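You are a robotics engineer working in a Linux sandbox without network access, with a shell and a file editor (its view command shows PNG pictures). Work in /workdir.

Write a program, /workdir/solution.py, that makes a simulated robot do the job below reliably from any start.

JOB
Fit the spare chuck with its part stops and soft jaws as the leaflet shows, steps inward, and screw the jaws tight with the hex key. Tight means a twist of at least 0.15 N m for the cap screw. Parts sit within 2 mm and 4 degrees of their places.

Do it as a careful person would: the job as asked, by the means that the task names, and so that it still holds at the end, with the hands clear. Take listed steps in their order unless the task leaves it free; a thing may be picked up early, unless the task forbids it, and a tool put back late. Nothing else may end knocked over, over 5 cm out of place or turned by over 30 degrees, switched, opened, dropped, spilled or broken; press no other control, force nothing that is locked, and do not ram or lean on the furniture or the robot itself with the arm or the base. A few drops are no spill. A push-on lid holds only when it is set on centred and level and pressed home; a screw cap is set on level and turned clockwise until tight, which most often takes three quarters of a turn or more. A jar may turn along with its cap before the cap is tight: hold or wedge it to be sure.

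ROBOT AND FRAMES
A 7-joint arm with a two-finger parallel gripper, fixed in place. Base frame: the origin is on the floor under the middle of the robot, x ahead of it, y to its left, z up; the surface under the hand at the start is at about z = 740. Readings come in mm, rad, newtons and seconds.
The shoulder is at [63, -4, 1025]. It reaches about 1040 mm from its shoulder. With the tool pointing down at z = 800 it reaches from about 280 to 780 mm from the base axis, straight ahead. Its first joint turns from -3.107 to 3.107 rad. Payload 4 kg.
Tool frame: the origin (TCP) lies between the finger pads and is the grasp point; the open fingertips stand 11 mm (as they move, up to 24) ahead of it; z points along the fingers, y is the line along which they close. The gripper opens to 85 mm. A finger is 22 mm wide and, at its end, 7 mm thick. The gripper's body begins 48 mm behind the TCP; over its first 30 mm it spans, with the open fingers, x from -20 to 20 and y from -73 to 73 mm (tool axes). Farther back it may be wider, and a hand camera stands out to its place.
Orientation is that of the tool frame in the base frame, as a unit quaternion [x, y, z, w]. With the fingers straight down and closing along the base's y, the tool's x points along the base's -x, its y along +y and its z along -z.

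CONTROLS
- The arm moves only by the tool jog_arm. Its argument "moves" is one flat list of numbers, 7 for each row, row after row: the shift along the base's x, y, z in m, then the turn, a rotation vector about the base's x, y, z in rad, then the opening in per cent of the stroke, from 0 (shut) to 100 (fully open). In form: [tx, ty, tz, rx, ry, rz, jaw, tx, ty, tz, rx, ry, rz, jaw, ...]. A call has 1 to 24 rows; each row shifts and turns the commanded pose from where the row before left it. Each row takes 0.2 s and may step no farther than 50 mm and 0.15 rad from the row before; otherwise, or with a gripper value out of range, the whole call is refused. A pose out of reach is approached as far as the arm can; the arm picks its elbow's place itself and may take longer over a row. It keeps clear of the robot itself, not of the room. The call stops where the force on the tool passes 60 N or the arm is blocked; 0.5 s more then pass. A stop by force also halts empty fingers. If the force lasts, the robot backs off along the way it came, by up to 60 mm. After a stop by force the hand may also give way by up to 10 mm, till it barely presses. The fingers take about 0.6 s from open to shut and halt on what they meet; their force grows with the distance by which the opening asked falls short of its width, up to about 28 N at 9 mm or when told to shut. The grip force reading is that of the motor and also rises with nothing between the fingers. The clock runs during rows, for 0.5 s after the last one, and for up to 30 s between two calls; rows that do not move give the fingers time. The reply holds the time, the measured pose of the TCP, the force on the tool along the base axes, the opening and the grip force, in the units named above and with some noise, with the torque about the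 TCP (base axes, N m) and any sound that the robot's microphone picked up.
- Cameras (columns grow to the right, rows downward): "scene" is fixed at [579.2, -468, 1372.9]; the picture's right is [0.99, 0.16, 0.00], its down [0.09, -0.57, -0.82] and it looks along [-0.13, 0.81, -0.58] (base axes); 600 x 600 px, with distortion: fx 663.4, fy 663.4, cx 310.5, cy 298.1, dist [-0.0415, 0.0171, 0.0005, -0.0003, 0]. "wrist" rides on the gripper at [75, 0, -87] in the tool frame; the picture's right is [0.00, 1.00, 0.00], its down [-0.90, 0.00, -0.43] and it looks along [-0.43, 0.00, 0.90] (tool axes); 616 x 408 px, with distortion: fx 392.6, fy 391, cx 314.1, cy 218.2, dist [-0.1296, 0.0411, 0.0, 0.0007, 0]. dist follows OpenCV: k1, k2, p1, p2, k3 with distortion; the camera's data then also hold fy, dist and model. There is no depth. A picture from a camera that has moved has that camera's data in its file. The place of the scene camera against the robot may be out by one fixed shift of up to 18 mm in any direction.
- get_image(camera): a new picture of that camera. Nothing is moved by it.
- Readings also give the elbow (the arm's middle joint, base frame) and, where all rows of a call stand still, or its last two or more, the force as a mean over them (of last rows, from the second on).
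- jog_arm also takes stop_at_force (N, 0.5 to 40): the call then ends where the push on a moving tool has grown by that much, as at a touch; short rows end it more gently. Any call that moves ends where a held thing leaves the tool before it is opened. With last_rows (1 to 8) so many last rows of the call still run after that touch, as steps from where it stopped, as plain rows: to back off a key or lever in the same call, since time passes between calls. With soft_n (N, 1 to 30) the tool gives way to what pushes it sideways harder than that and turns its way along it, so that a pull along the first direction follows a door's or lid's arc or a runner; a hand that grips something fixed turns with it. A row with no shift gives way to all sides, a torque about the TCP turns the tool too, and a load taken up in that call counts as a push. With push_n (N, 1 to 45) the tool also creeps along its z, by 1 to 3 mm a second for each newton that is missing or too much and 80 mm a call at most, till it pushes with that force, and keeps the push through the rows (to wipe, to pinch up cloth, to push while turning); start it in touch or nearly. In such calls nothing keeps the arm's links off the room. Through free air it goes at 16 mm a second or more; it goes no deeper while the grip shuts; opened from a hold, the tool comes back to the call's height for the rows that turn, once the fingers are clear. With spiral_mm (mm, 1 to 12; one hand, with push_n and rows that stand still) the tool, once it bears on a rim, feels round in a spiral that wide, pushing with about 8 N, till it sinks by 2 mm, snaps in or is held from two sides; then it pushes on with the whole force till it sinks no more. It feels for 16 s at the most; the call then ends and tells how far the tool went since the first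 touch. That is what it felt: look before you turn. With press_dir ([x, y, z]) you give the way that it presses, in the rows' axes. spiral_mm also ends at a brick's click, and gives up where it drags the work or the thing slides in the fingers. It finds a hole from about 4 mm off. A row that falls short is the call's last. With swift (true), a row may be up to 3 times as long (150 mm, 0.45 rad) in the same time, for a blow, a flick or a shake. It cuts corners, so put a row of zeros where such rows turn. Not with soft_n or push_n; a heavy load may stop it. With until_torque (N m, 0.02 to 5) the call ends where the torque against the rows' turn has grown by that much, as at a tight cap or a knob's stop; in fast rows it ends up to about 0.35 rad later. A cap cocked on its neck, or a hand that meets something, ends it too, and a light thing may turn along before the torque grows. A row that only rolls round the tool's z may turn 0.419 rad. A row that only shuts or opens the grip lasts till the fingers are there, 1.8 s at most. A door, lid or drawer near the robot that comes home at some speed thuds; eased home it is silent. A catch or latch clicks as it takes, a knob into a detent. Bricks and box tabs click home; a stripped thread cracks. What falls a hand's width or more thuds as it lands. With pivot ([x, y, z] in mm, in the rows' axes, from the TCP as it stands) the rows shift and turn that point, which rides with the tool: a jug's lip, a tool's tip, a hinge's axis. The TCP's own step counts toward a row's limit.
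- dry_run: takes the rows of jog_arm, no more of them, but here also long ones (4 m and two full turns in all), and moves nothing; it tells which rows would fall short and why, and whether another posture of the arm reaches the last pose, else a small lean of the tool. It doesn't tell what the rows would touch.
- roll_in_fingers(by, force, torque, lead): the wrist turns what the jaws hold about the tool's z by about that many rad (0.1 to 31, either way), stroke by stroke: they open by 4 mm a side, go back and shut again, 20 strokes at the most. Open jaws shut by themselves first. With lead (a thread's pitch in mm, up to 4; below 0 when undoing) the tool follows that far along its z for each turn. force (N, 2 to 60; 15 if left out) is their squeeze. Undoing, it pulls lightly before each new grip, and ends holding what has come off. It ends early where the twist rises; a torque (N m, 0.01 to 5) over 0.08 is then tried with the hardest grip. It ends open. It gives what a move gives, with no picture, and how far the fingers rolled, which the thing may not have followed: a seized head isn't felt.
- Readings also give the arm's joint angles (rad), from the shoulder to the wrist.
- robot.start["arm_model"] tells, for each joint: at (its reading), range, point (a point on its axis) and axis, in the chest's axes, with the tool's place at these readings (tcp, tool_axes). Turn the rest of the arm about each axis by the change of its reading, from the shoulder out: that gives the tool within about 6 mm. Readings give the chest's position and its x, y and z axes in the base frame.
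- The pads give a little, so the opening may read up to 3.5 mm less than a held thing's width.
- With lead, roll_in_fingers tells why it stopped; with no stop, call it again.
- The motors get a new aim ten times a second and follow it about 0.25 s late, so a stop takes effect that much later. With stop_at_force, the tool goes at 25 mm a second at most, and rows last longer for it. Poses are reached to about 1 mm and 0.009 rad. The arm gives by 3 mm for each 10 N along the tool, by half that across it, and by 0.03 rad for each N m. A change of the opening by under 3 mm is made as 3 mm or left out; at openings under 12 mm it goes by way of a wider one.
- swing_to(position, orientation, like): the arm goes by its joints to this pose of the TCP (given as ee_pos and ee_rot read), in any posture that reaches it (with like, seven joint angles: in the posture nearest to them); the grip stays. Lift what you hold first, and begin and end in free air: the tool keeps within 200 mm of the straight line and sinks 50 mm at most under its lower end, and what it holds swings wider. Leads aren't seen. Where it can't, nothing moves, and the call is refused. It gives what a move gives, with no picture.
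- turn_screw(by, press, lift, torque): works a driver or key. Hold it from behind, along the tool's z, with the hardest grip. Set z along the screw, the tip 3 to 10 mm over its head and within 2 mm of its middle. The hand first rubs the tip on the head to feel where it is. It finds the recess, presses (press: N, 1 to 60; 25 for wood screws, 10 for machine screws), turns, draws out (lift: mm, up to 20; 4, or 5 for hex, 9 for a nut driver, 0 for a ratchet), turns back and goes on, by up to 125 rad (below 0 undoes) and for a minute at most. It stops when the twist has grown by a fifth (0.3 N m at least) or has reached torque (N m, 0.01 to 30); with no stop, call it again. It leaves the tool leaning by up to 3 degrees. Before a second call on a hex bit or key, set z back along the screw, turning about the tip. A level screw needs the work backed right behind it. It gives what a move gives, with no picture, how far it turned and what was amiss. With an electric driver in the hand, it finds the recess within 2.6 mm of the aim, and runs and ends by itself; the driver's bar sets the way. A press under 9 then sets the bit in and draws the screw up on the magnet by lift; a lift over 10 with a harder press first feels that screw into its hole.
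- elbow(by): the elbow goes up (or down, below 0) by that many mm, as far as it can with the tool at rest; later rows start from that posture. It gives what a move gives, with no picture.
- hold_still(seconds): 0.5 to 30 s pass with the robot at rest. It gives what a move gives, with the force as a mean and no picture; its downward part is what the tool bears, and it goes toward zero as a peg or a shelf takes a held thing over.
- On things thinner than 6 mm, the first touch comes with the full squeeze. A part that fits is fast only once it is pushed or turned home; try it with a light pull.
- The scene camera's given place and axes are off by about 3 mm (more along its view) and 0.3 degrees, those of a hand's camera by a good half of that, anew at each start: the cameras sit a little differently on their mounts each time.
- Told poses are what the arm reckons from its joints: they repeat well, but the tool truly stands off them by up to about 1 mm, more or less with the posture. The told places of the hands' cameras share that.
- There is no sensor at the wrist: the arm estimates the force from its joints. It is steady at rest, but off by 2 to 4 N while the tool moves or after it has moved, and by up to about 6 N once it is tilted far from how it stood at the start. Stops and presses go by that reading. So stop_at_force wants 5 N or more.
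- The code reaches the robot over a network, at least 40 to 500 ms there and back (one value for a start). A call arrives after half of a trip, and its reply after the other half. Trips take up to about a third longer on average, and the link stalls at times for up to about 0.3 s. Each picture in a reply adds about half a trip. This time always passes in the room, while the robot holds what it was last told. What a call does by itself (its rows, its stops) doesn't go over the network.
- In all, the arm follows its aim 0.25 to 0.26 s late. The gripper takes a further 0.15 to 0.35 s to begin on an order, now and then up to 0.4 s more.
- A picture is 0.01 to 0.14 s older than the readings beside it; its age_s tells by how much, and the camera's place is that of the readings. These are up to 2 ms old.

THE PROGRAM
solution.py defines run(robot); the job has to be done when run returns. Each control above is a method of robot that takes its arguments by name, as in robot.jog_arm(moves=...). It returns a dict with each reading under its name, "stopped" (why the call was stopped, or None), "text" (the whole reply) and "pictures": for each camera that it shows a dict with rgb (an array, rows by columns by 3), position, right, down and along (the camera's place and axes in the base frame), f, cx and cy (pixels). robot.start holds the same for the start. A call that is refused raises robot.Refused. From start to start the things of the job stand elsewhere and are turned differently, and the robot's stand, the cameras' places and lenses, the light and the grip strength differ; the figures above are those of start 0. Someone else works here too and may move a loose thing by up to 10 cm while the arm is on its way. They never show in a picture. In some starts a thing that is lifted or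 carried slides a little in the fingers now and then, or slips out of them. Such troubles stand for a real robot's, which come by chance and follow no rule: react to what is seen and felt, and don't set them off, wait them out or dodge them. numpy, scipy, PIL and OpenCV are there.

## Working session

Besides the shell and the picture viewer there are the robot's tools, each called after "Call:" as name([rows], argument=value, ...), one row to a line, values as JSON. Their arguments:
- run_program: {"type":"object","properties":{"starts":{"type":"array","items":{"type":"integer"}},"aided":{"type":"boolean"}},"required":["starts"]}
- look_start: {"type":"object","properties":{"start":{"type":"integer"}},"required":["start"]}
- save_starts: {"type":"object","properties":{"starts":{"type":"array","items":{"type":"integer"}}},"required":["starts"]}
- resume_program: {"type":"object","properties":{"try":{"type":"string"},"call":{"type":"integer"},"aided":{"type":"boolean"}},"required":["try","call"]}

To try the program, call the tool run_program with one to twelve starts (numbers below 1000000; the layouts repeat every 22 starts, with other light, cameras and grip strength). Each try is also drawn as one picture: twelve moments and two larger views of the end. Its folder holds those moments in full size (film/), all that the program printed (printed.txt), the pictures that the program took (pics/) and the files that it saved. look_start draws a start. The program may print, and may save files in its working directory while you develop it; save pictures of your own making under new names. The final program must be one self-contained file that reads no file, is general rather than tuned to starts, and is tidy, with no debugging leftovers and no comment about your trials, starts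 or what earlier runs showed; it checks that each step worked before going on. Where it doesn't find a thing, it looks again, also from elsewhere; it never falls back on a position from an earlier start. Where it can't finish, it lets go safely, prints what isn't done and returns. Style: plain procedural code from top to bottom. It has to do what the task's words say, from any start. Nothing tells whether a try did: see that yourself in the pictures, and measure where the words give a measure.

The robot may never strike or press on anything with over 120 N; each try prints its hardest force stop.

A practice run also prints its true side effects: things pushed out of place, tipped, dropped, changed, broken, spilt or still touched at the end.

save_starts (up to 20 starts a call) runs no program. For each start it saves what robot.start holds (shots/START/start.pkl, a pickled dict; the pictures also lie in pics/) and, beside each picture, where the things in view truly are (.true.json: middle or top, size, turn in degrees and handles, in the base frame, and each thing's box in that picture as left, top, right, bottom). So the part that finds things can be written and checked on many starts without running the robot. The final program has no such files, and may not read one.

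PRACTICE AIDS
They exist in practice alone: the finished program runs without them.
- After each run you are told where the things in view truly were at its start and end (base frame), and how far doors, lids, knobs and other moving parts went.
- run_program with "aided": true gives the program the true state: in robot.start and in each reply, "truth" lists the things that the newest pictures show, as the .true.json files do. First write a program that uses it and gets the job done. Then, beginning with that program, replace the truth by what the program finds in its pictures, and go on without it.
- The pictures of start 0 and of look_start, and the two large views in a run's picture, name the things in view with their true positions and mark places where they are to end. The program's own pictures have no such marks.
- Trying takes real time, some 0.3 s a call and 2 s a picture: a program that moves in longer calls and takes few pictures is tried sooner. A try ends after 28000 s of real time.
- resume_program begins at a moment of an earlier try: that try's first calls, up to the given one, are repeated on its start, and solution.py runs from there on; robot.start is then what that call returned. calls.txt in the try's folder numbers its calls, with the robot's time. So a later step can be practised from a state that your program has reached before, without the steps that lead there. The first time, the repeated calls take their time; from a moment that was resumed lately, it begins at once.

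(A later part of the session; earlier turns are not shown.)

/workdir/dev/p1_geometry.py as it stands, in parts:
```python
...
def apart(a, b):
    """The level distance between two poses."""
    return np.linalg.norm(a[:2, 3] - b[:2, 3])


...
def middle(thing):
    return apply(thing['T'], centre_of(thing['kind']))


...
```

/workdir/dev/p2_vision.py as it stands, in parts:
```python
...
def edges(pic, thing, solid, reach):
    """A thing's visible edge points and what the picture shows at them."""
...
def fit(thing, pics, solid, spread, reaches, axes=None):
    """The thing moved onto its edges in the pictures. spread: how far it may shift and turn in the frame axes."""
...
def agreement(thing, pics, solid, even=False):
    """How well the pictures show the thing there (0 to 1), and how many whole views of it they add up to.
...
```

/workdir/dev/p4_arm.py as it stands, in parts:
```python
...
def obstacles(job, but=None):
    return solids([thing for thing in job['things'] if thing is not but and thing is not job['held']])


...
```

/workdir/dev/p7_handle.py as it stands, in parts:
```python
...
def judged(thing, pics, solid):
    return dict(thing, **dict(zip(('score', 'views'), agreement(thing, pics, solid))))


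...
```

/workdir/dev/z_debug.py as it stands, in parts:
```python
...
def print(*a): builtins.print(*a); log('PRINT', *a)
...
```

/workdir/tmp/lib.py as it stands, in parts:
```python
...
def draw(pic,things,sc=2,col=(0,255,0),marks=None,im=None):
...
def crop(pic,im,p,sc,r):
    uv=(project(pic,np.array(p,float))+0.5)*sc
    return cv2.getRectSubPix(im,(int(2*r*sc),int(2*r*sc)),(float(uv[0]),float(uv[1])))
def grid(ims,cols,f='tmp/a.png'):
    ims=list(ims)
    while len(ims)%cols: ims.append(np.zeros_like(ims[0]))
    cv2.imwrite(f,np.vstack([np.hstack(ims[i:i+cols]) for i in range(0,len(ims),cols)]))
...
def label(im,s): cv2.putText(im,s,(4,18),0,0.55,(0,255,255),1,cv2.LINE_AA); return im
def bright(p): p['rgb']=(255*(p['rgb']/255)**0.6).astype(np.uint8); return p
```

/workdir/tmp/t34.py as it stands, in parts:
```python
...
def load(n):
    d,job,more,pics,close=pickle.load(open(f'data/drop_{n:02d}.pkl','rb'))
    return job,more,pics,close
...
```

```bash
cd /workdir; cat dev/p6_plan.py; cat dev/p8_screw.py
```

```text
# ---------------------------------------------------------------- choosing grips

STANDOFF, RISE = 70.0, 45.0
# Where each kind may be gripped: the point between the pads, its width there, a cost, and the headings of the tool's x.
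ACROSS, BY_ENDS = [rot_z(0), rot_z(np.pi)], [rot_z(np.pi / 2), rot_z(-np.pi / 2)]
GRIP_POINTS = {
    'stop': [((0, 0, 31), 16, 0, ACROSS[:1]), ((0, 0, 20.5), 41, 4, [LYING['stop'].T @ R for R in BY_ENDS])],
    'screw': [((0, 0, 39), 13, 0, ACROSS[:1]), ((0, 0, 22), 7.4, 3.5, ACROSS[:1]),
              ((0, 0, 21.7), 44, 3, [LYING['screw'].T @ R for R in BY_ENDS])],
    'jaw': [((2, 0, 19), 26, 0, ACROSS), ((0, 0, 14), 56, 1.5, BY_ENDS)],
    'key': [((0, 0, 85.5), 16, 0, ACROSS), ((0, 0, 85.5), 70, 0.8, BY_ENDS)],
}
SPARE_POINTS = {
    'stop': [((0, 0, 19), 16, 0.5, ACROSS[:1]), ((0, 0, 36), 16, 0.5, ACROSS[:1]), ((0, 0, 5), 10, 1.5, ACROSS[:1])],
    'screw': [((0, 0, z), 7.4, cost, ACROSS[:1]) for z, cost in ((5, 2), (13, 1), (22, 0), (29, 0))],
    'jaw': [((x, 0, z), 26, 1.5, ACROSS) for x, z in ((-18, 11), (18, 9), (18, 21), (0, 9))]
           + [((x, y, 15), 30, 1, [ON_SIDE @ R for R in ACROSS]) for x in (-4, 18) for y in (-4, 4)],
    'key': [((x, 0, 85.5), 16, 1, ACROSS) for x in (-24, 24)] + [((0, 0, z), 6.5, 2.5, ACROSS + BY_ENDS) for z in (40, 60)]
           + [((x, 0, 85.5), 19, 1.5, [ON_SIDE @ R for R in ACROSS]) for x in (-24, 24)],
}
# Where that point may lie on the pads: along the tool's x, behind the fingertips, a cost.
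PAD_SPOTS = [(0, 10, 0), (0, 5, 0.5), (7, 4, 0.7), (-7, 4, 0.7), (8.5, 2.5, 2), (-8.5, 2.5, 2)]
# For each block: what its holes take, their places along it, the height of their floors and their depth.
HOLES = {'key block': (['key'], [0], 6, 40), 'stop block': (['stop'], [-45.5, 0, 45.5], 9, 13),
         'screw block': (['screw', 'key'], [-45.5, 0, 45.5], 6, 20)}
# How each kind may be set down on the table, and how one that has fallen may be, to right it by stages.
TABLE_TURNS = {'jaw': [np.eye(3)], 'screw': [LYING['screw']], 'stop': [], 'key': []}
FALLEN_TURNS = {'jaw': [np.eye(3), ON_SIDE, ON_SIDE.T, rot_y(np.pi / 2)], 'screw': [LYING['screw']],
                'stop': [LYING['stop']], 'key': [LYING['key'], LYING['key'] @ rot_z(np.pi)]}
SPINS = np.array([frame(0, rot_z(k * np.pi / 12)) for k in range(24)])
TABLE = {'kind': 'table', 'T': np.eye(4)}


def make_hold(point, width, cost, turn, lean, x, back):
    tool = frame(point, turn @ hand_axes(0, lean)) @ frame([-x, 0, back - finger_tip(width)])
    return {'grip': inverse(tool), 'point': point, 'width': width, 'cost': cost, 'tight': False}


def holds_at(kind, points):
    """All ways to hold a thing of this kind at these points. A hold's grip is the thing's pose in the tool frame."""
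    every = [make_hold(point, width, cost + more, turn, lean, x, back) for point, width, cost, turns in points
             for turn in turns for lean in np.radians(np.arange(-165, 181, 15)) for x, back, more in PAD_SPOTS]
    return [hold for hold in every
            if distance(solids([{'kind': kind, 'T': hold['grip']}]), hand_skin(hold['width'] + 2)).min() > 0.5]


@lru_cache(maxsize=None)
def holds(kind):
    return holds_at(kind, GRIP_POINTS[kind])


@lru_cache(maxsize=None)
def tight_holds(kind):
    """The holds for a tight spot: at more points, and with less room and more slant allowed."""
    return [dict(hold, tight=True) for hold in holds(kind) + holds_at(kind, SPARE_POINTS[kind])]


def driving_holds():
    """The holds on the ends of the key's handle, with its shaft along the tool's z and in the camera's view."""
    return [make_hold((0, 0, 85.5), 70, 0, turn, 0, 0, 26) for turn in BY_ENDS]


def tool_poses(kind, pose, hold):
    """The tool poses with level fingers that have this hold on a thing at that pose, each with a cost for its lean."""
    poses = pose @ SPINS[:24 if kind in ('stop', 'screw') else 1] @ inverse(hold['grip'])
    poses = poses[(np.abs(poses[:, 2, 1]) < (0.65 if hold['tight'] else 0.3)) & (poses[:, 2, 2] < 0.2)]
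    return list(zip(3 * (1 + poses[:, 2, 2]) + 5 * np.abs(poses[:, 2, 1]), poses))


def best_stance(job, solid, poses, hold, rise):
    """Of these tool poses, the best to come to along the fingers and to leave upward, or the other way round."""
    width, least, best = hold['width'], 0.5 if hold['tight'] else 1.5, {'cost': np.inf}
    options = []
    for cost, T in poses:
        stations = (shifted(T, rise * UP), backed(T, STANDOFF), T)
        if all(span(station) < REACH for station in stations) and room(job, solid, T, hand_skin(width)[::7], 7.0) > least:
            cost += 3 * sum(apart_in_space(T, other) + 50 * np.linalg.norm(turn_between(T, other)) < 20 for other in job['failed'])
            options.append((cost + max(posture(station)[0] for station in stations), T))
    for cost, T in sorted(options, key=lambda option: option[0]):
        for extra in (14, 8, 5) if hold['tight'] else (14, 8):
            if cost + 7 / extra - 0.5 >= best['cost']:
                break
            checks = [(T, width), (T, width + extra), (backed(T, 20), width + extra), (backed(T, 45), width + extra),
                      (backed(T, STANDOFF), width + extra), (shifted(T, 15 * UP), width), (shifted(T, rise * UP), width)]
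            gap = np.inf
            for pose, opening in checks:
                gap = min(gap, room(job, solid, pose, hand_skin(opening), 7.0)) if gap > least else gap
            total = cost + 7 / extra - 0.5 + max(8 - gap, 0) ** 2 / 20
            if gap > least and total < best['cost']:
                best = {'cost': total, 'T': T, 'opening': min(width + extra, FULL_OPENING)}
    return best


def make_seat(anchor, pose, depth, release=None):
    """A place for a thing: it is let go at the pose release, after sinking that deep, and then rests at the pose."""
    undo = inverse(anchor['T'])
    return {'anchor': anchor, 'rest': undo @ pose, 'release': undo @ (pose if release is None else release), 'depth': depth}


def seat_pose(seat, which='rest'):
    return seat['anchor']['T'] @ seat[which]


def plan_move(job, solid, part, seat, choices, memo):
    """The best of these holds for taking the part to the seat, with the stances at both ends.
    Without a seat the part is only taken; a part in the hand keeps its hold."""
    ends = [] if part is job['held'] else [(part['T'], part['seat']['depth'] if part.get('seat') else 0)]
    ends += [] if seat is None else [(seat_pose(seat, 'release'), seat['depth'])]
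    options = []
    for hold in [dict(part, cost=0, tight=True)] if part is job['held'] else choices:
        poses = [tool_poses(part['kind'], pose, hold) for pose, _ in ends]
        if poses and all(poses):
            options.append((hold['cost'] + sum(min(cost for cost, _ in some) for some in poses), hold, poses))
    best = {'cost': np.inf}
    for least, hold, poses in sorted(options, key=lambda option: option[0]):
        if least >= best['cost']:
            break
        cost, stances = hold['cost'], []
        for (pose, depth), some in zip(ends, poses):
            name, rise = (pose.tobytes(), hold['grip'].tobytes()), max(RISE, depth + 22)
            if cost < best['cost']:
                if name not in memo:
                    memo[name] = dict(best_stance(job, solid, some, hold, rise), rise=rise)
                cost, stances = cost + memo[name]['cost'], stances + [memo[name]]
        if cost < best['cost']:
            best = {'cost': cost, 'part': part, 'seat': seat, 'hold': hold, 'take': stances[0], 'put': stances[-1]}
    return best


def free_spots(job, solid, near, count):
    """Bare spots of the table within easy reach, as near as may be to that point."""
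    disc = np.array([r * heading(a) for r in (0, 30, 60) for a in np.arange(12) * np.pi / 6]) + 8 * UP
    spots = [SHOULDER * FLAT + r * heading(a) + job['top'] * UP for r in range(380, 640, 30) for a in np.arange(-2, 2, 0.05)]
    spots = [(np.linalg.norm(p - near) / 20 + abs(np.linalg.norm((p - SHOULDER)[:2]) - 480) / 15
              - min(distance(solid, p + disc).min(), 25), p) for p in spots if on_table(job, p, 70)]
    chosen = []
    for _, p in sorted(spots, key=lambda spot: spot[0]):
        if len(chosen) < count and distance(solid, p + disc).min() > 0 and all(np.linalg.norm(p - q) > 100 for q in chosen):
            chosen.append(p)
    return chosen


def holes(job, kind):
    """The holes in the blocks that take this kind: the block, the middle of the hole's floor, and its depth."""
    for block in job['things']:
        kinds, places, floor, depth = HOLES.get(block['kind'], ([], [], 0, 0))
        if kind in kinds:
            yield from ((block, apply(block['T'], [x, 0, floor]), depth) for x in places)


def hole_seats(block, hole, depth, kind):
    """The ways to stand a thing in a block's hole. The key is loose in a screw's, so it is leant toward the robot."""
    pivot, tilt = frame(hole + depth / 2 * UP), np.cross(heading(outward(hole)), UP)
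    angles = (0.12, 0.05) if kind == 'key' and block['kind'] != 'key block' else (0, 0)
    rest, release = (pivot @ frame(0, rot(angle * tilt)) @ frame(-depth / 2 * UP) for angle in angles)
    return [make_seat(block, rest @ spin, depth, release @ spin) for spin in SPINS[::2 if kind == 'key' else 24]]


def table_seats(job, solid, part, turns):
    return [make_seat(TABLE, resting(part['kind'], spin[:3, :3] @ turn, spot)['T'], 0)
            for spot in free_spots(job, solid, part['T'][:3, 3], 2) for turn in turns for spin in SPINS[::2]]


def stopovers(job, solid, part):
    """Seats where a part can wait for a new grip: empty holes in the blocks, or bare table."""
    kind, seats = part['kind'], []
    for block, hole, depth in holes(job, kind):
        if distance(solid, (hole + (depth + 10) * UP)[None])[0] > 8 and np.linalg.norm(hole - part['T'][:3, 3]) > 20:
            seats += hole_seats(block, hole, depth, kind)
    return seats + table_seats(job, solid, part, (FALLEN_TURNS if part.get('fallen') else TABLE_TURNS)[kind])


def plan_stopover(job, solid, part, seat, choices):
    """The best move to a stopover from which the part can go on to the seat in one of these holds."""
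    best, memo = {'cost': np.inf}, {}
    for stopover in stopovers(job, solid, part):
        move = plan_move(job, solid, part, stopover, holds(part['kind']), memo)
        if move['cost'] < best['cost']:
            waiting = {'kind': part['kind'], 'T': seat_pose(stopover), 'seat': stopover}
            move['cost'] += min(plan_move(job, solid, waiting, seat, choices, memo)['cost'], 30 - 10 * waiting['T'][2, 2])
            best = min(best, move, key=lambda m: m['cost'])
    return best


def plan_next(job, parts, seats, choices):
    """The next move toward having one of the parts on each of the seats. Its cost is inf if there is none."""
    memo, solid = {}, [obstacles(job, part) for part in parts]
    moves = [[plan_move(job, others, part, seat, choices, memo) for seat in seats] for part, others in zip(parts, solid)]
    costs = np.minimum([[move['cost'] for move in row] for row in moves], 12)
    pairs = sorted(zip(*linear_sum_assignment(costs)), key=lambda pair: costs[pair])
    i, k = pairs[0]
    if costs[i, k] < 6:
        return moves[i][k]
    detour = plan_stopover(job, solid[i], parts[i], seats[k], choices)
    return moves[i][k] if moves[i][k]['cost'] < detour['cost'] + 2 else detour


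# ---------------------------------------------------------------- tightening

PITCH, RUN, HEAD = 1.25, 7.0, 43.0
HALF_STROKE, SLACK, TIGHT = 2.6, 0.05, 0.6


def key_pose(job, axes, yaw, height, aside=0.0):
    """The tool pose that has the key's tip that high in the frame axes, turned by yaw about their z."""
    return axes @ frame(height * UP + aside, rot_z(yaw)) @ inverse(job['held']['grip'])


def key_state(job, axes, tool):
    """The yaw and the height of the key in the frame axes with the tool at that pose."""
    key = inverse(axes) @ tool @ job['held']['grip']
    return bearing(key[:3, 0]), key[2, 3]


def screw_axes(job, head):
    """A frame on a screw's head to turn the key in. At yaw 0 the wrist is in the middle of its range,
    and z leans toward the robot as far as the reach asks for."""
    level = rot_z(outward(head) - bearing(job['held']['grip'][:3, 0]))
    for lean in np.arange(0, 0.09, 0.005):
        axes = frame(head, rot(lean * np.cross(heading(outward(head)), UP)) @ level)
        if max(span(key_pose(job, axes, yaw, 0)) for yaw in range(7)) < REACH - 6:
            break
    return axes


def enter_socket(job, axes, yaw):
    """Lower the key onto the head, a little farther round each time, until it drops into the socket."""
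    height = 2.0
    for k in range(8):
        jog(job, key_pose(job, axes, yaw - 0.13 * k, height + 2.5), 10)
        if feel(job, key_pose(job, axes, yaw - 0.13 * k, -11), step=2.5) < 1.2:
            raise RuntimeError('the key met no screw')
        height = key_state(job, axes, tool_pose(job))[1]
        log('  peck', k, round(height, 1))
        if height < -3 or k == 7:
            return
        jog(job, shifted(job['aim'], 3 * UP))


def pull_tight(job, axes):
    """Turn on in small steps until the screw bears the twist, then ease off. Tells whether it bore it."""
    yaw, height = key_state(job, axes, job['aim'])
    twists = []
    for turn in [-SLACK] + list(np.arange(1, 15) * 0.05):
        follow(job, [key_pose(job, axes, yaw - turn, height)] * 2)
        twists.append(job['reading']['torque'][2])
        if twists[-1] - twists[0] > TIGHT + 0.1:
            break
    follow(job, [key_pose(job, axes, yaw - turn + SLACK * 1.4, height)] * 2)
    log('  twists', twists, job['reading']['torque'][2])
    return twists[-1] - job['reading']['torque'][2] > TIGHT - 0.15


def tighten(job, seat):
    """Run a screw down stroke by stroke and pull it tight. Before each stroke the key is aimed by a picture."""
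    key, head = job['held'], frame(HEAD * UP)
    axes, yaw = screw_axes(job, (seat_pose(seat) @ head)[:3, 3]), HALF_STROKE
    travel(job, key_pose(job, axes, yaw, 20))
    for count in range(20):
        pics = [look(job)]
        check_grip(job, pics)
        if key['grip'][2, 2] > -0.99 or apply(key['grip'], key['point'])[2] > finger_tip(key['width']) - 10:
            raise RuntimeError('the key has shifted in the fingers')
        axes = screw_axes(job, (refit_anchor(job, job['chuck'], pics)['T'] @ seat['rest'] @ head)[:3, 3])
        log('  axes', axes[:3, 3], axes[:3, 2], 'grip', key['grip'][:3, 3], key['grip'][:3, 2])
        enter_socket(job, axes, yaw)
        yaw, height = key_state(job, axes, job['aim'])
        wobble = 0.6 * (count % 4) * (seat['sunk'] >= RUN and height > -3)
        stroke = [key_pose(job, axes, y, height, wobble * heading(1.2 * y + count))
                  for y in np.linspace(yaw, -HALF_STROKE, 38)[1:]]
        stopped = follow(job, stroke, push_n=10, until_torque=0.4)
        tr(job, 'stroke')
        log('  off', apply(inverse(axes), key['T'][:3, 3]), stopped)
        if np.linalg.norm(apply(inverse(axes), key['T'][:3, 3])[:2]) > 4:
            raise RuntimeError('the key ran off the screw')
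        seat['tight'] = bool(stopped) and pull_tight(job, axes)
        end, height = key_state(job, axes, job['aim'])
        advance = RUN - seat['sunk'] if seat['tight'] else min((yaw - end) * PITCH / (2 * np.pi), RUN - seat['sunk'])
        seat.update(sunk=seat['sunk'] + advance, rest=shifted(seat['rest'], -advance * UP))
        end += 0 if stopped else SLACK
        follow(job, [key_pose(job, axes, end, height)] + line(key_pose(job, axes, end, height), key_pose(job, axes, end, 20), 4))
        if seat['tight']:
            return jog(job, key_pose(job, axes, end, 22))
        yaw = HALF_STROKE + 0.1 - (HALF_STROKE + 0.1 - end) % (np.pi / 3)
        follow(job, [job['aim'] @ frame(0, rot_z((end - yaw) * k / 13)) for k in range(1, 14)])
        jog(job, key_pose(job, axes, yaw, 20))
    raise RuntimeError('the screw does not come tight')
```

```bash
cd /workdir; cat dev/p7_handle.py
```

```text
# ---------------------------------------------------------------- measuring from close by

def of_kind(job, kind):
    return [thing for thing in job['things'] if thing['kind'] == kind]


def on_chuck(thing):
    return bool(thing.get('seat')) and thing['seat']['anchor']['kind'] == 'chuck'


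def judged(thing, pics, solid):
    return dict(thing, **dict(zip(('score', 'views'), agreement(thing, pics, solid))))


def absent(seen):
    return seen['views'] > 0.3 and seen['score'] < 0.35


def refit_anchor(job, anchor, pics):
    """The chuck or a block as these pictures show it, which takes out the arm's own error in that posture."""
    if anchor['kind'] == 'table':
        return dict(anchor, score=0, views=0)
    solid = solids([thing for thing in job['things'] if thing is not anchor and thing['kind'] != 'master jaw'])
    spread = [1, 1, 0.5, 0, 0, 0.002] if anchor['kind'] == 'chuck' else [2, 2, 0.3, 0, 0, 0.02]
    seen = judged(fit(anchor, pics, solid, spread, (6, 4, 3)), pics, solid)
    log('  anchor', anchor['kind'], seen['T'][:3, 3] - anchor['T'][:3, 3], round(seen['score'], 2), round(seen['views'], 2))
    return seen if seen['score'] > 0.4 and seen['views'] > 0.15 else dict(seen, T=anchor['T'])


def refit(job, thing, pics):
    """The thing as these pictures show it near its known pose, with a score and the number of views."""
    solid, seat = obstacles(job, thing), thing.get('seat')
    if seat and seat['anchor']['kind'] in BLOCKS:
        motion = refit_anchor(job, seat['anchor'], pics)['T'] @ inverse(seat['anchor']['T'])
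        thing, tilt = dict(thing, T=motion @ thing['T']), 1.5 / seat['depth']
        pivot = frame(apply(thing['T'], seat['depth'] / 2 * UP))
        return judged(fit(thing, pics, solid, [0.4, 0.4, 0, tilt, tilt, 0.1], (12, 8, 5, 3), pivot), pics, solid)
    if on_chuck(thing) and thing['kind'] == 'screw':
        # An empty counterbore looks like a head that is flush with the jaw, so the two are weighed against each other.
        seen, flush = (judged(fit(dict(thing, T=T), pics, solid, [0.5, 0.5, 0.3, 0, 0, 0], (4, 3)), pics, solid)
                       for T in (thing['T'], shifted(thing['T'], -10 * UP)))
        return dict(seen, score=0.4 + seen['score'] - max(flush['score'], 0.25))
    if on_chuck(thing):
        return judged(fit(thing, pics, solid, [1.5, 1.5, 1.5, 0.02, 0.02, 0.03], (6, 4, 3)), pics, solid)
    if thing.get('fallen'):
        return judged(fit(thing, pics, solid, [1, 1, 0, 0, 0, 0.03], (4, 3)), pics, solid)
    return judged(fit(thing, pics, solid, [3, 3, 0, 0, 0, 0.1], (8, 5, 3)), pics, solid)


def check_grip(job, pics, stuck=False, rim=None):
    """Measure how the held thing lies between the fingers, as it may have slid down or swung there.
    If its tip stands on a rim, that height tells the slide, and the picture has only to tell the swing."""
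    held, tool, solid = job['held'], tool_pose(job), obstacles(job)
    pads = frame(apply(held['T'], held['point']), hand_axes(bearing(tool[:3, 1]) + np.pi / 2))
    slides, play = ((0, 3, 6, 10), 2) if rim is None else ([held['T'][2, 3] - rim], 0.3)
    swings = (0, 0.07, -0.07, 0.14, -0.14, 0.22, -0.22, 0.3, -0.3) if stuck or held['kind'] == 'key' else (0,)
    tries = []
    for slide, swing in [(slide, swing) for swing in swings for slide in slides]:
        start = dict(held, T=pads @ frame([0, 0, slide], rot_y(swing)) @ inverse(pads) @ held['T'])
        seen = fit(start, pics, solid, [0.6, 0.3, play, 0.005, 0.025, 0], (8, 5, 3), pads)
        change = inverse(pads) @ seen['T'] @ inverse(held['T']) @ pads
        doubt = 0.1 * ramp(abs(change[2, 3] - slides[0]), 0.5, 2) + 0.15 * ramp(abs(change[0, 2]), 0.01, 0.06)
        tries.append((agreement(seen, pics, solid, even=True)[0] - doubt, seen['T']))
        if tries[-1][0] > 0.78:
            break
    score, T = max(tries, key=lambda option: option[0])
    log('  grip', len(tries), (inverse(pads) @ T @ inverse(held['T']) @ pads)[:3, 3], np.degrees(turn_between(inverse(pads) @ held['T'], inverse(pads) @ T))[1].round(1), 'tip', T[:3, 3] - held['T'][:3, 3], np.round(agreement(held, pics, solid), 2), round(score, 2))
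    note('grip', job, pics, rim=rim)
    if score > 0.3:
        held.update(T=T, grip=inverse(tool) @ T)
    log('   ', tell(held))


# ---------------------------------------------------------------- picking and placing

def take(job, move):
    """Look at the part on the way in, grip it and lift it."""
    part, hold, stance = move['part'], move['hold'], move['take']
    goal = stance['T']
    job['failed'].append(goal)
    set_fingers(job, stance['opening'])
    travel(job, backed(goal, STANDOFF))
    for away in (18, 0):
        pics = [look(job)]
        seen = refit(job, part, pics)
        log('  seen', seen['T'][:3, 3] - part['T'][:3, 3], round(seen['views'], 2), tell(seen))
        note('take', job, pics, part=part)
        if absent(seen) and not part.get('fallen'):
            raise RuntimeError(f"the {part['kind']} is not where it was")
        if seen['views'] > 0.2 and not absent(seen):
            goal, part['T'] = seen['T'] @ inverse(part['T']) @ goal, seen['T']
        if feel(job, backed(goal, away), step=5 if away else 3) > 3:
            raise RuntimeError('the fingers met something')
    set_fingers(job, 0.0)
    width = job['reading']['gripper_width']
    if not -3.5 < width - hold['width'] < 2:
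        job['duds'].append(middle(part))
        raise RuntimeError(f"the {part['kind']} was not caught")
    job['failed'].pop()
    missed = inverse(tool_pose(job)) @ goal
    grip = frame(missed[:3, 3] * [1, 0, 1], rot_y(rot_vector(missed[:3, :3])[1])) @ hold['grip']
    part.update(grip=grip, point=hold['point'], width=width, seat=None)
    job['held'] = part
    jog(job, shifted(job['aim'], stance['rise'] * UP), 8)


def sink(job, release, depth):
    """Lower what is held to the pose release, trying round about if it meets a rim. Tells whether it got there."""
    held, slack = job['held'], min(depth / 2, 5) if depth else 5
    for k, aside in enumerate([0] + [0.9 * heading(a) for a in (0, 2.1, 4.2)] + [1.7 * heading(a) for a in range(1, 7)]):
        goal = shifted(release, aside) @ inverse(held['grip'])
        jog(job, shifted(goal, (depth + 5) * UP), 5)
        feel(job, shifted(goal, -1.5 * UP), force=8.0, step=2.5)
        log('  sunk', k, held['T'][:3, 3] - release[:3, 3])
        if held['T'][2, 3] - release[2, 3] > slack and k % 4 == 0:
            rim = release[2, 3] + depth
            check_grip(job, [look(job)], True, rim if depth > 10 and -2 < held['T'][2, 3] - rim < 12 else None)
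        if held['T'][2, 3] - release[2, 3] < slack:
            return True
        jog(job, shifted(job['aim'], 4 * UP), 5)
    return False


def let_go(job, opening):
    job['held'] = None
    set_fingers(job, opening)
    jog(job, backed(job['aim'], 20), 5)
    jog(job, backed(job['aim'], STANDOFF - 20))


def put(job, move):
    """Carry the held part over its seat, aim it by a picture, set it in, let go and see that it stays."""
    part, seat, stance = move['part'], move['seat'], move['put']
    place = inverse(seat['anchor']['T']) @ stance['T'] @ move['hold']['grip']
    travel(job, shifted(stance['T'], stance['rise'] * UP))
    for _ in range(2):
        pics = [look(job)]
        check_grip(job, pics)
        anchor = refit_anchor(job, seat['anchor'], pics)
        if anchor['kind'] in BLOCKS and absent(anchor):
            forget(job, seat['anchor'])
            raise RuntimeError(f"the {anchor['kind']} is not where it was")
        release = anchor['T'] @ place
        jog(job, shifted(release, (seat['depth'] + 16) * UP) @ inverse(part['grip']))
        if sink(job, release, seat['depth']):
            break
        jog(job, shifted(release, stance['rise'] * UP) @ inverse(part['grip']), 10)
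    else:
        job['failed'].append(stance['T'])
        raise RuntimeError(f"the {part['kind']} does not go in")
    let_go(job, stance['opening'])
    if part.get('fallen') and seat['anchor'] is TABLE:
        forget(job, part)
        return search(job, middle(part))
    part.update(T=seat_pose(seat), seat=seat, fallen=False)
    pics = [look(job)]
    seen = refit(job, part, pics)
    log('  placed', seen['T'][:3, 3] - part['T'][:3, 3], round(seen['views'], 2), tell(seen))
    note('placed', job, pics, part=part)
    if absent(seen):
        raise RuntimeError(f"the {part['kind']} did not stay in its place")


def put_down(job):
    """Set down what the hand holds: in a hole or as it rests best, or else on the table just as it is held."""
    held = job['held']
    for attempt in range(4):
        solid = obstacles(job)
        moves = [dict(plan_move(job, solid, held, seat, [], {}), bonus=10 + 5 * seat_pose(seat)[2, 2])
                 for seat in (stopovers(job, solid, held) if attempt < 3 else [])]
        moves += [dict(plan_move(job, solid, held, seat, [], {}), bonus=0)
                  for seat in table_seats(job, solid, held, [held['T'][:3, :3]])]
        move = min(moves, key=lambda m: m['cost'] - m['bonus'], default={'cost': np.inf})
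        if move['cost'] == np.inf:
            return
        held['fallen'] = held.get('fallen') or not move['bonus']
        try:
            log('PUT DOWN', desc(move))
            return put(job, move)
        except RuntimeError as trouble:
            log('PRINT in put_down', trouble)
            if not job['held']:
                return
            back_off(job)


def advance(job, parts, seats, choices):
    """Make one move toward having the parts on the seats, and tell whether it brought one there.
    The seat None stands for the hand. A part in a tight spot is first lifted out with any grip at all."""
    move = plan_next(job, parts, seats, choices)
    milestone(job)
    if move['cost'] == np.inf and job['held'] is None:
        lifts = [plan_move(job, obstacles(job, part), part, None, tight_holds(part['kind']), {}) for part in parts]
        lift = min(lifts, key=lambda m: m['cost'])
        if lift['cost'] == np.inf:
            raise RuntimeError(f"no way to grip the {parts[0]['kind']}")
        log('LIFT', desc(lift))
        take(job, lift)
        move = plan_next(job, [job['held']], seats, choices)
    if move['cost'] == np.inf:
        put_down(job)
        return False
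    log('MOVE', desc(move))
    if job['held'] is None:
        take(job, move)
    if move['seat'] is not None:
        put(job, move)
    return any(move['seat'] is seat for seat in seats)


# ---------------------------------------------------------------- keeping track, and troubles

# From where a spot is looked at: the turn round it and the slant.
THREE_SIDES = [(-1.8, -0.35), (0, 0), (1.8, -0.35)]
FIVE_SIDES = [(-2.1, -0.43), (-0.7, -0.43), (0, 0.15), (0.7, -0.43), (2.1, -0.43)]


def lodge(job, thing):
    """Note whether a thing sits properly on one of the chuck's seats or stands in a block's hole."""
    kind, thing['seat'] = thing['kind'], None
    for seat in job['seats'].get(kind, []):
        there = dict(thing, T=seat_pose(seat))
        shift, turn = np.abs(middle(thing) - middle(there)), np.abs(turn_between(thing['T'], there['T']))
        if max(shift[:2]) < 2 and shift[2] < (1.5 if kind == 'jaw' else 3) and max(turn[:3 if kind == 'jaw' else 2]) < 0.07:
            thing.update(there, seat=seat)
    for block, hole, depth in holes(job, kind):
        if np.linalg.norm(thing['T'][:3, 3] - hole) < 5 and thing['T'][2, 2] > 0.95:
            thing['T'] = shifted(thing['T'], (hole - thing['T'][:3, 3]) * UP)
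            thing['seat'] = make_seat(block, thing['T'], depth)


def empty_seats(job, kind):
    return [seat for seat in job['seats'][kind] if not any(part.get('seat') is seat for part in of_kind(job, kind))]


def missing(job):
    return [kind for kind, count in COUNTS.items() if len(of_kind(job, kind)) < count]


def circle(job, spot, away, sides):
    set_fingers(job, FULL_OPENING)
    return [pic for turn, slant in sides for pic in look_at(job, spot, away, outward(spot) + turn, slant)]


def restock(job, pics):
    """Check the known things and the empty seats against these pictures, and strike out what is gone."""
    note('restock', job, pics)
    for thing in job['things']:
        if thing['kind'] in COUNTS and not thing.get('fallen') and not (on_chuck(thing) and thing['seat'].get('sunk')):
            seen = refit(job, thing, pics)
            if seen['views'] > 0.5 and seen['score'] < 0.45:
                log('  gone', tell(seen))
                forget(job, thing)
            elif seen['views'] > 0.9:
                if on_chuck(thing): log('  seated', middle(seen) - middle(thing), np.degrees(turn_between(thing['T'], seen['T'])), round(seen['views'], 1), tell(seen))
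                was_seated, thing['T'] = on_chuck(thing), seen['T']
                lodge(job, thing)
                thing['fallen'] = was_seated and not on_chuck(thing)
    for kind in job['seats']:
        for seat in empty_seats(job, kind) if kind != 'screw' or not empty_seats(job, 'jaw') else []:
            seen = refit(job, {'kind': kind, 'T': seat_pose(seat), 'seat': seat}, pics)
            lodge(job, seen)
            if kind in missing(job) and seen['views'] > 0.9 and seen['score'] > 0.55 and seen['seat'] is seat:
                log('  found on seat', tell(seen))
                job['things'].append(seen)


def candidates(job, pics, spot, margin):
    """The poses round the spot at which the pictures may show a missing part or the key, the likeliest first."""
    kinds = [kind for kind in missing(job) if kind not in BLOCKS and pics]
    usual = find(job, pics, kinds, area_round([spot], margin + 40, 1.5), job['things'])
    return ranked(job, usual + [thing for kind in kinds for thing in tumbles(job, kind, pics, spot, margin)], pics)


def examine(job, spot):
    """A list with the missing thing that close pictures of the spot suit best, however it lies."""
    pics = circle(job, spot, 220, FIVE_SIDES)
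    found = ranked(job, [turned for thing in candidates(job, pics, spot, 20)[:1] for turned in flipped(thing)], pics)[:1]
    for thing in found:
        lowest = apply(thing['T'], all_corners(thing['kind']))[:, 2].min()
        thing['T'] = shifted(thing['T'], max(job['top'] - lowest, 0) * UP)
        lodge(job, thing)
        thing['fallen'] = not thing['seat']
        thing['score'] += 0.15 * bool(thing['seat']) - 0.08 * sum(np.linalg.norm(middle(thing) - p) < 12 for p in job['duds'])
        log('  examined', tell(thing), bool(thing['seat']))
    note('examine', job, pics, found=found)
    return found


def adopt(job, found, least):
    """Add the things with more than this score to the known ones, as far as such things are missing."""
    for thing in sorted(found, key=lambda thing: -thing['score']):
        taken = any(np.linalg.norm(middle(thing) - middle(other)) < 8 for other in job['things'])
        if thing['score'] > least and thing['kind'] in missing(job) and not taken:
            log('  found', tell(thing))
            job['things'].append(thing)


def search(job, first):
    """Take stock round that spot, and then farther and farther away from it as long as something is missing."""
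    grid = [(0, 0)] + [(x, y) for x in (-110, 110, 320) for y in range(-550, 551, 220)]
    tiles = [apply(job['chuck']['T'], [x, y, 20 - CHUCK_HEIGHT]) for x, y in grid]
    tiles = [p for p in tiles if on_table(job, p, -60) and np.linalg.norm((p - SHOULDER)[:2]) < 900]
    visited, found = [], []
    for spot in [first] + sorted(tiles, key=lambda p: np.linalg.norm(p - first)):
        pics = circle(job, spot, 330, THREE_SIDES)
        restock(job, pics)
        if pics and set(missing(job)) & set(BLOCKS):
            job['things'] += find(job, pics, BLOCKS, area_round([spot], 250, 3.0), job['things'])
        most = len(visited) + 2 + len(missing(job))
        for guess in candidates(job, pics, spot, 150):
            fresh = all(np.linalg.norm(middle(guess) - p) > 20 for p in visited + [middle(thing) for thing in found])
            if guess['score'] > 0.45 and guess['kind'] in missing(job) and fresh and len(visited) < most:
                log('  guess', tell(guess))
                visited.append(middle(guess))
                found += examine(job, middle(guess))
                adopt(job, found, 0.74)
        if not missing(job):
            return
    adopt(job, found, 0.58)


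def back_off(job):
    """Take the hand out from among the things, along its fingers or upward."""
    here = job['aim'] = tool_pose(job)
    solid, points = obstacles(job), hand_skin(round(job['reading']['gripper_width']))
    ways = [60 * UP] if job['held'] else [-60 * here[:3, 2], 60 * UP]
    way = max(ways, key=lambda way: room(job, solid, shifted(here, way / 3), points) - 50 * (span(shifted(here, way)) > REACH))
    feel(job, shifted(here, way), force=25, step=5)
    job['aim'] = tool_pose(job)


def free_hand(job):
    """Get the hand empty and clear of the things."""
    if job['held']:
        back_off(job)
        put_down(job)
    job['held'] = None
    set_fingers(job, min(max(job['opening'], job['reading']['gripper_width'] + 8), FULL_OPENING))
    back_off(job)


def recover(job):
    """After a trouble: look afresh at the things round that place, and seek what has fallen or is missing."""
    spot = apply(tool_pose(job), [0, 0, 50]) * FLAT + (job['top'] + 20) * UP
    milestone(job)
    free_hand(job)
    job['things'] = [thing for thing in job['things'] if not thing.get('fallen')]
    search(job, spot)


def persist(job, step, *arguments):
    """Do a step, and after a trouble look again and start it anew."""
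    for attempt in range(10):
        try:
            if attempt:
                recover(job)
            return step(job, *arguments)
        except (RuntimeError, job['robot'].Refused) as trouble:
            print(f'trouble: {trouble}')
    raise RuntimeError('too many troubles')
```

```bash
cd /workdir; cat dev/p9_job.py dev/z_debug.py; cat tmp/lib.py; cat lg.sh; cat tmp/t58.py
```

```text
# ---------------------------------------------------------------- the job

# Each kind's seat on the chuck: its radius and height, the depth of the fit, and how far the part slides in by itself.
SEATS = {'stop': (-35.06, -13, 13, 0), 'jaw': (52.2, 6, 3.5, 0), 'screw': (52.05, 3, 20, 14)}


def take_stock(job):
    """Lay out the seats on the chuck, and see that all parts, the key and the blocks are known."""
    survey(job)
    chuck = job['chuck']
    job['seats'] = {kind: [make_seat(chuck, chuck['T'] @ third @ frame([radius, 0, z]), depth,
                                     chuck['T'] @ third @ frame([radius, 0, z + slide])) for third in THIRDS]
                    for kind, (radius, z, depth, slide) in SEATS.items()}
    for seat in job['seats']['screw']:
        seat.update(sunk=0.0, tight=False)
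    for thing in job['things']:
        lodge(job, thing)
        log(tell(thing), bool(thing['seat']))
    if missing(job):
        search(job, chuck['T'][:3, 3])
    job['key yaw'] = bearing(the_key(job)['T'][:3, 0])


def fit_parts(job, kinds):
    """Put a part on each of the chuck's seats for these kinds, in their order, and check the seats from three sides."""
    for _ in range(30):
        if not any(empty_seats(job, kind) for kind in kinds):
            restock(job, circle(job, apply(job['chuck']['T'], 20 * UP), 230, THREE_SIDES))
        kind = next((kind for kind in kinds if empty_seats(job, kind)), None)
        if kind is None:
            return
        loose = [part for part in of_kind(job, kind) if not on_chuck(part)]
        in_the_way = [part for part in loose if apart(frame(middle(part)), job['chuck']['T']) < 85]
        if not loose:
            raise RuntimeError(f'a {kind} is missing')
        advance(job, in_the_way or loose, empty_seats(job, kind), holds(kind))
    raise RuntimeError('the parts do not stay in their places')


def the_key(job):
    if not of_kind(job, 'key') or not of_kind(job, 'key block'):
        raise RuntimeError('the key or its block is missing')
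    return of_kind(job, 'key')[0]


def tighten_screws(job):
    """Get the key straight into the fingers, by way of stopovers if need be, and tighten each screw."""
    if any(empty_seats(job, kind) for kind in SEATS):
        fit_parts(job, list(SEATS))
    job['key out'] = True
    if not any(advance(job, [the_key(job)], [None], driving_holds()) for _ in range(6)):
        raise RuntimeError('no straight grip on the key')
    for seat in job['seats']['screw']:
        if not seat['tight']:
            milestone(job)
            tighten(job, seat)


def return_key(job):
    """Stand the key in its block, turned as it was found."""
    _, _, floor, depth = HOLES['key block']
    for _ in range(6):
        key, block = the_key(job), of_kind(job, 'key block')[0]
        home = make_seat(block, frame(apply(block['T'], floor * UP), rot_z(job['key yaw'])), depth)
        if advance(job, [key], [home], holds('key')):
            job['key out'] = False
            return
    raise RuntimeError('the key does not get back to its block')


def clear_away(job):
    """Leave the hand empty, open and well above the table."""
    if job['held']:
        free_hand(job)
    spot = (job['chuck']['T'][:3, 3] - SHOULDER) * FLAT
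    travel(job, frame(SHOULDER * FLAT + 430 * unit(spot) + (job['top'] + 260) * UP, hand_axes(bearing(spot))))
    set_fingers(job, FULL_OPENING)


def attempt(job, step, *arguments):
    """Do a step if it can be done, and tell whether it was."""
    try:
        step(job, *arguments)
        return True
    except (RuntimeError, job['robot'].Refused) as trouble:
        print(f'given up: {trouble}')
        return False


def undone(job):
    if not job['seats']:
        return ['the chuck is not fitted']
    counts = {f'{kind}s not fitted': len(empty_seats(job, kind)) for kind in SEATS}
    counts['screws not tight'] = sum(not seat['tight'] for seat in job['seats']['screw'])
    counts['key not back in its block'] = int(job['key out'])
    return [f'{count} {what}' for what, count in counts.items() if count]


def run(robot):
    robot = wrap_robot(robot)
    job = {'robot': robot, 'reading': robot.start, 'opening': FULL_OPENING, 'trim': np.eye(4), 'top': TABLE_HEIGHT,
           'things': [], 'held': None, 'seats': {}, 'failed': [], 'duds': [], 'key out': False,
           'random': np.random.default_rng(0)}
    job['aim'] = tool_pose(job)
    steps = [(fit_parts, list(SEATS)[:count]) for count in (1, 2, 3)] + [(tighten_screws,)]
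    if attempt(job, take_stock) and not all(attempt(job, persist, *step) for step in steps):
        attempt(job, free_hand)
    if job['key out']:
        attempt(job, persist, return_key)
    if job['seats']:
        attempt(job, clear_away)
    print('not done: ' + ', '.join(undone(job)) if undone(job) else 'done')
    log('END', job['reading']['t'], 'cpu', time.process_time())


# ================================================================ development harness (not in the final program)
import builtins, pickle, time, types, traceback
np.set_printoptions(suppress=True, linewidth=250, precision=2)
REC = {'n': 0, 'pic': 0, 'truth': {}}
def log(*a): builtins.print(*a, file=open('log.txt', 'a'))
def print(*a): builtins.print(*a); log('PRINT', *a)
def wrap_robot(robot):
    def make(name):
        def call(**k):
            REC['n'] += 1
            short = {a: (f'{len(v)//7} rows' if a == 'moves' else np.round(v, 2).tolist() if isinstance(v, list) else v) for a, v in k.items() if a not in ('orientation', 'like')}
            try: r = getattr(robot, name)(**k)
            except robot.Refused as e:
                log(f"#{REC['n']} {name} {short} like {np.round(k.get('like', []), 2)} REFUSED {e}"); pickle.dump((name, k, str(e)), open('record.pkl', 'ab')); raise
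            pickle.dump((name, k, r), open('record.pkl', 'ab'))
            if name == 'get_image':
                REC['truth'] = r.get('truth') or []; log(f"#{REC['n']} picture {REC['pic']}"); REC['pic'] += 1
            elif name != 'hold_still' or k['seconds'] > 0.5:
                extra = {a: r[a] for a in ('stopped', 'heard', 'turned', 'the tool went since the first touch', 'mean force') if r.get(a) is not None and (a != 'mean force' or 'stop_at_force' in k or 'push_n' in k or name == 'hold_still')}
                log(f"#{REC['n']} t{r['t']} {name} {short} -> {r['ee_pos']} w{r['gripper_width']} F{r['force']} T{r['torque']} q{np.round(r['joint angles'], 2).tolist()}", extra or '')
            return r
        return call
    pickle.dump(('start', {}, robot.start), open('record.pkl', 'wb'))
    return types.SimpleNamespace(start=robot.start, Refused=robot.Refused, **{n: make(n) for n in ('jog_arm', 'swing_to', 'get_image', 'hold_still', 'turn_screw', 'dry_run', 'elbow', 'roll_in_fingers')})
TRUE_NAME = {'stop': 'part stop', 'screw': 'cap screw', 'jaw': 'soft jaw', 'key': 'hex key'}
def tell(t):
    m = middle(t); T = t['T']
    c = [u for u in REC['truth'] if u['name'] == TRUE_NAME.get(t['kind'], t['kind']) and np.linalg.norm(m - u['centre']) < 25]
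    tr = min(c, key=lambda u: np.linalg.norm(m - u['centre'])) if c else None
    return f"{t['kind']} mid {m} yaw {np.degrees(bearing(T[:3, 0])):.1f} tilt {np.degrees(np.arccos(np.clip(T[2, 2], -1, 1))):.1f} score {t.get('score', 0):.2f}" + (f" TRUE {tr['centre']} yaw {tr['yaw']} tilt {tr['tilt']} z {tr['foot_top_z']}" if tr else '')
def desc(m):
    g=m['hold']['grip']; o=f"{m['part']['kind']:5s} r{np.linalg.norm((m['part']['T'][:3,3]-SHOULDER)[:2]):.0f} cost {m['cost']:.1f} w{m['hold']['width']} hc{m['hold']['cost']}"
    for e in ('take','put'):
        T=m[e]['T']; o+=f" | {e} c{m[e]['cost']:.1f} lean {np.degrees(np.arccos(-T[2,2])):.0f} open {m[e]['opening']} span {span(T):.0f}"
    return o+' -> '+(m['seat']['anchor']['kind'] if m['seat'] else 'hand')
def milestone(job):
    log('MILESTONE', REC['n']); pickle.dump({k: v for k, v in job.items() if k not in ('robot', 'reading')}, open(f"job_{REC['n']}.pkl", 'wb'))
def note(what, job, pics, **more):
    state = {k: v for k, v in job.items() if k != 'robot'}
    state['reading'] = {k: v for k, v in job['reading'].items() if k not in ('pictures', 'text')}
    pickle.dump((what, REC['pic'] - len(pics), len(pics), state, more), open('notes.pkl', 'ab'))
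def restore(robot, f):
    job = pickle.load(open(f, 'rb')); job.update(robot=robot, reading=robot.start); job.setdefault('aim', tool_pose(job)); REC['n'] = int(f.split('_')[-1][:-4]); return job

def tr(job, what=''):
    pics = [look(job)]
    s = [u for u in REC['truth'] if u['name'] == 'hex key' or (u['name'] in ('cap screw',) and np.linalg.norm(np.array(u['centre'][:2]) - job['aim'][:2, 3]) < 25)]
    if s: log('   TRUE', what, [(u['centre'], u['yaw'], u['tilt'], u['foot_top_z']) for u in s], 'diff', (s[0]['yaw'] - s[-1]['yaw']) % 60, 'tip', job['held']['T'][:3, 3] if job['held'] else '')
    note(what, job, pics)
    return pics
import pickle, glob, time, sys, os
for _f in sorted(glob.glob('/workdir/dev/p[0-9]_*.py')): exec(compile(open(_f).read(),_f,'exec'))
np.set_printoptions(suppress=True,linewidth=200,precision=2)
def loadpic(f,trim=np.eye(4),opening=None):
    r=pickle.load(open(f,'rb')); shot=r['pictures']['wrist']
    p=develop(shot,trim,opening if opening is not None else r['arm']['gripper_width']); p['rgb']=shot['rgb']; p['truth']=r.get('truth'); return p
def draw(pic,things,sc=2,col=(0,255,0),marks=None,im=None):
    if im is None: im=cv2.resize(pic['rgb'][:,:,::-1],None,fx=sc,fy=sc,interpolation=cv2.INTER_CUBIC)
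    for t in things:
        for part in SHAPES[t['kind']]:
            uv=(project(pic,apply(t['T'],corners(part)))+0.5)*sc-0.5
            cv2.polylines(im,[cv2.convexHull(np.round(uv*16).astype(np.int32))],True,col,1,cv2.LINE_AA,4)
    for m in marks or []:
        for uv in m['uv']: cv2.circle(im,tuple(np.round(((uv+0.5)*sc-0.5)*16).astype(int)),20,(0,255,255),-1,cv2.LINE_AA,4)
    return im
def crop(pic,im,p,sc,r):
    uv=(project(pic,np.array(p,float))+0.5)*sc
    return cv2.getRectSubPix(im,(int(2*r*sc),int(2*r*sc)),(float(uv[0]),float(uv[1])))
def grid(ims,cols,f='tmp/a.png'):
    ims=list(ims)
    while len(ims)%cols: ims.append(np.zeros_like(ims[0]))
    cv2.imwrite(f,np.vstack([np.hstack(ims[i:i+cols]) for i in range(0,len(ims),cols)]))
def records(d):
    out=[]
    with open(d+'/record.pkl','rb') as f:
        while True:
            try: out.append(pickle.load(f))
            except EOFError: break
    return out
NAME={'part stop':'stop','cap screw':'screw','soft jaw':'jaw','hex key':'key'}
def sdir(s): return glob.glob(f'/workdir/runs/01[56]_start{s}')[0]
def notes(d,kinds=None):
    "yields (what, pics, job, more)"
    shots=[]
    with open(d+'/record.pkl','rb') as f:
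        while True:
            try: n,k,r=pickle.load(f)
            except EOFError: break
            if n=='get_image': shots.append((r['pictures']['wrist'],r.get('truth'),w))
            elif not isinstance(r,str): w=r['gripper_width']
    with open(d+'/notes.pkl','rb') as f:
        while True:
            try: what,first,count,job,more=pickle.load(f)
            except EOFError: break
            if kinds and what not in kinds: continue
            pics=[]
            for shot,truth,w in shots[first:first+count]:
                p=develop(shot,job['trim'],w); p['rgb']=shot['rgb']; p['truth']=truth; pics.append(p)
            yield what,pics,job,more
def log(*a): pass
def note(*a,**k): pass
def tell(t): return ''
def label(im,s): cv2.putText(im,s,(4,18),0,0.55,(0,255,255),1,cv2.LINE_AA); return im
def bright(p): p['rgb']=(255*(p['rgb']/255)**0.6).astype(np.uint8); return p
#!/bin/sh
# lg.sh RUNDIR PATTERN
grep -E "$2" $1/log.txt | sed -e 's/stopped in row/ROW/; s/the force on the tool changed.*/force/; s/jog_arm .*rows.//; s/; the commanded.*//' | cut -c1-${3:-200}
exec(open('/workdir/tmp/lib.py').read())
import collections
if not os.path.exists('data/blocks.pkl'):
    f=open('data/blocks.pkl','wb')
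    for d in sorted(glob.glob('runs/027_start*')):
        job0=pickle.load(open(sorted(glob.glob(d+'/job_*.pkl'),key=lambda f:int(f.split('_')[-1][:-4]))[0],'rb')); n=collections.Counter()
        for what,pics,job,more in notes(d,['restock','grip','take']):
            for b in [t for t in job0['things'] if t['kind'] in BLOCKS]:
                tr=[u for p in pics for u in p['truth'] if u['name']==b['kind']]
                if not tr: continue
                T=frame(np.r_[tr[0]['centre'][:2],job['top']],b['T'][:3,:3]); b=dict(b,T=T)
                j=dict(job,things=[t for t in job['things'] if t['kind']!=b['kind']])
                if what!='restock' and np.linalg.norm(tool_pose(job)[:2,3]-T[:2,3])>110: continue
                if agreement(b,pics,obstacles(j))[1]>0.4 and n[what,b['kind']]<(4 if what=='restock' else 2):
                    n[what,b['kind']]+=1
                    pickle.dump((d,what,[{k:v for k,v in p.items() if k in('pose','focus','centre','dist','open','tan','blue','handle','grey','rgb')} for p in pics],j,b),f)
    f.close()
src=open('dev/p2_vision.py').read()
def cases():
    f=open('data/blocks.pkl','rb')
    while True:
        try: yield pickle.load(f)
        except EOFError: return
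for name in ('top','hull'):
    if name=='hull': exec(src.replace("if part[0] == BOX:\n            points = points[np.argsort","if thing['kind'] == 'jaw':\n            points = points[np.argsort"))
    E=collections.defaultdict(list)
    for d,what,pics,job,b in cases():
        solid=obstacles(job)
        s=judged(fit(b,pics,solid,*(([3,3,0,0,0,0.1],(8,5,3)) if what=='restock' else ([2,2,0.3,0,0,0.02],(6,4,3)))),pics,solid)
        E[what!='restock',b['kind']].append((apart(s['T'],b['T']),s['score'],s['views']))
    for k,v in sorted(E.items()):
        v=np.array(v); print(name,k,len(v),'err mean/max',v[:,0].mean().round(2),np.sort(v[:,0])[-3:],'score',v[:,1].mean().round(2),np.sort(v[:,1])[:3])
```

```bash
cd /workdir; cat > tmp/t59.py <<'EOF'
exec(open('/workdir/tmp/lib.py').read())
def cases():
    f=open('data/blocks.pkl','rb')
    while True:
        try: yield pickle.load(f)
        except EOFError: return
ims=[]
for d,what,pics,job,b in cases():
    if b['kind']!='key block': continue
    solid=obstacles(job)
    s=judged(fit(b,pics,solid,*(([3,3,0,0,0,0.1],(8,5,3)) if what=='restock' else ([2,2,0.3,0,0,0.02],(6,4,3)))),pics,solid)
    t=judged(b,pics,solid)
    print(d[-8:],what,len(pics),'err',apart(s['T'],b['T']).round(1),'score',round(s['score'],2),'true',round(t['score'],2),'views',round(s['views'],2))
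    if apart(s['T'],b['T'])>2.5 or t['score']<0.45:
        for p in pics:
            if agreement(b,[p],solid)[1]>0.2:
                im=draw(bright(p),[b],3,marks=[edges(p,b,solid,5)])
                ims.append(label(crop(p,im,middle(b),3,65),d[-8:]+what))
grid(ims[:12],4)
EOF
OMP_NUM_THREADS=1 python tmp/t59.py
```

```text
7_start0 restock 3 err 5.3 score 0.49 true 0.37 views 1.14
7_start0 restock 3 err 5.7 score 0.44 true 0.36 views 1.15
7_start0 restock 3 err 1.2 score 0.63 true 0.6 views 1.63
7_start0 restock 3 err 6.2 score 0.45 true 0.37 views 1.15
7_start0 take 1 err 0.9 score 1.0 true 0.69 views 0.91
7_start0 take 1 err 0.7 score 0.97 true 0.49 views 0.9
7_start0 grip 1 err 0.8 score 0.97 true 0.63 views 1.0
7_start0 grip 1 err 0.9 score 0.98 true 0.58 views 1.0
7_start1 restock 3 err 1.1 score 0.62 true 0.58 views 0.62
7_start1 take 1 err 1.2 score 0.82 true 0.18 views 0.97
7_start1 take 1 err 1.2 score 0.62 true 0.04 views 0.96
7_start1 restock 3 err 0.9 score 1.0 true 0.96 views 0.42
7_start1 restock 3 err 1.0 score 0.91 true 0.86 views 0.9
7_start1 restock 3 err 1.4 score 0.89 true 0.73 views 3.0
_start13 take 1 err 0.7 score 0.99 true 0.75 views 0.56
_start13 take 1 err 0.7 score 0.84 true 0.46 views 0.63
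_start13 grip 1 err 0.8 score 0.96 true 0.7 views 1.0
_start39 restock 3 err 0.7 score 1.0 true 0.91 views 0.55
_start39 restock 3 err 1.6 score 0.56 true 0.46 views 0.57
_start39 restock 3 err 0.6 score 1.0 true 0.94 views 0.56
_start39 restock 3 err 0.3 score 0.89 true 0.86 views 2.53
_start39 take 1 err 1.3 score 0.7 true 0.33 views 0.57
_start39 take 1 err 0.8 score 0.55 true 0.35 views 0.63
_start39 grip 1 err 1.2 score 0.83 true 0.27 views 1.0
7_start4 take 1 err 1.0 score 1.0 true 0.64 views 0.56
7_start4 take 1 err 0.5 score 0.85 true 0.6 views 0.63
7_start4 grip 1 err 1.0 score 0.92 true 0.62 views 1.0
7_start7 restock 3 err 1.0 score 1.0 true 0.85 views 1.54
7_start7 restock 3 err 1.0 score 0.99 true 0.81 views 1.53
7_start7 restock 3 err 1.2 score 1.0 true 0.76 views 1.56
7_start7 take 1 err 0.6 score 0.99 true 0.79 views 0.56
7_start7 take 1 err 0.5 score 0.87 true 0.5 views 0.63
7_start7 grip 1 err 0.6 score 0.93 true 0.48 views 1.0
7_start8 restock 3 err 0.5 score 0.8 true 0.8 views 0.51
7_start8 restock 3 err 0.4 score 0.8 true 0.8 views 0.51
7_start8 restock 3 err 0.8 score 0.78 true 0.75 views 0.52
7_start8 take 1 err 0.9 score 0.82 true 0.51 views 0.57
7_start8 take 1 err 0.6 score 0.54 true 0.32 views 0.64
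7_start8 grip 1 err 0.9 score 0.92 true 0.29 views 1.0
7_start9 restock 3 err 1.4 score 0.85 true 0.58 views 2.58
7_start9 take 1 err 0.9 score 0.99 true 0.64 views 0.57
7_start9 take 1 err 0.5 score 0.92 true 0.74 views 0.64
7_start9 grip 1 err 0.6 score 0.91 true 0.72 views 1.0
7_start9 grip 1 err 0.5 score 0.95 true 0.82 views 1.0
```

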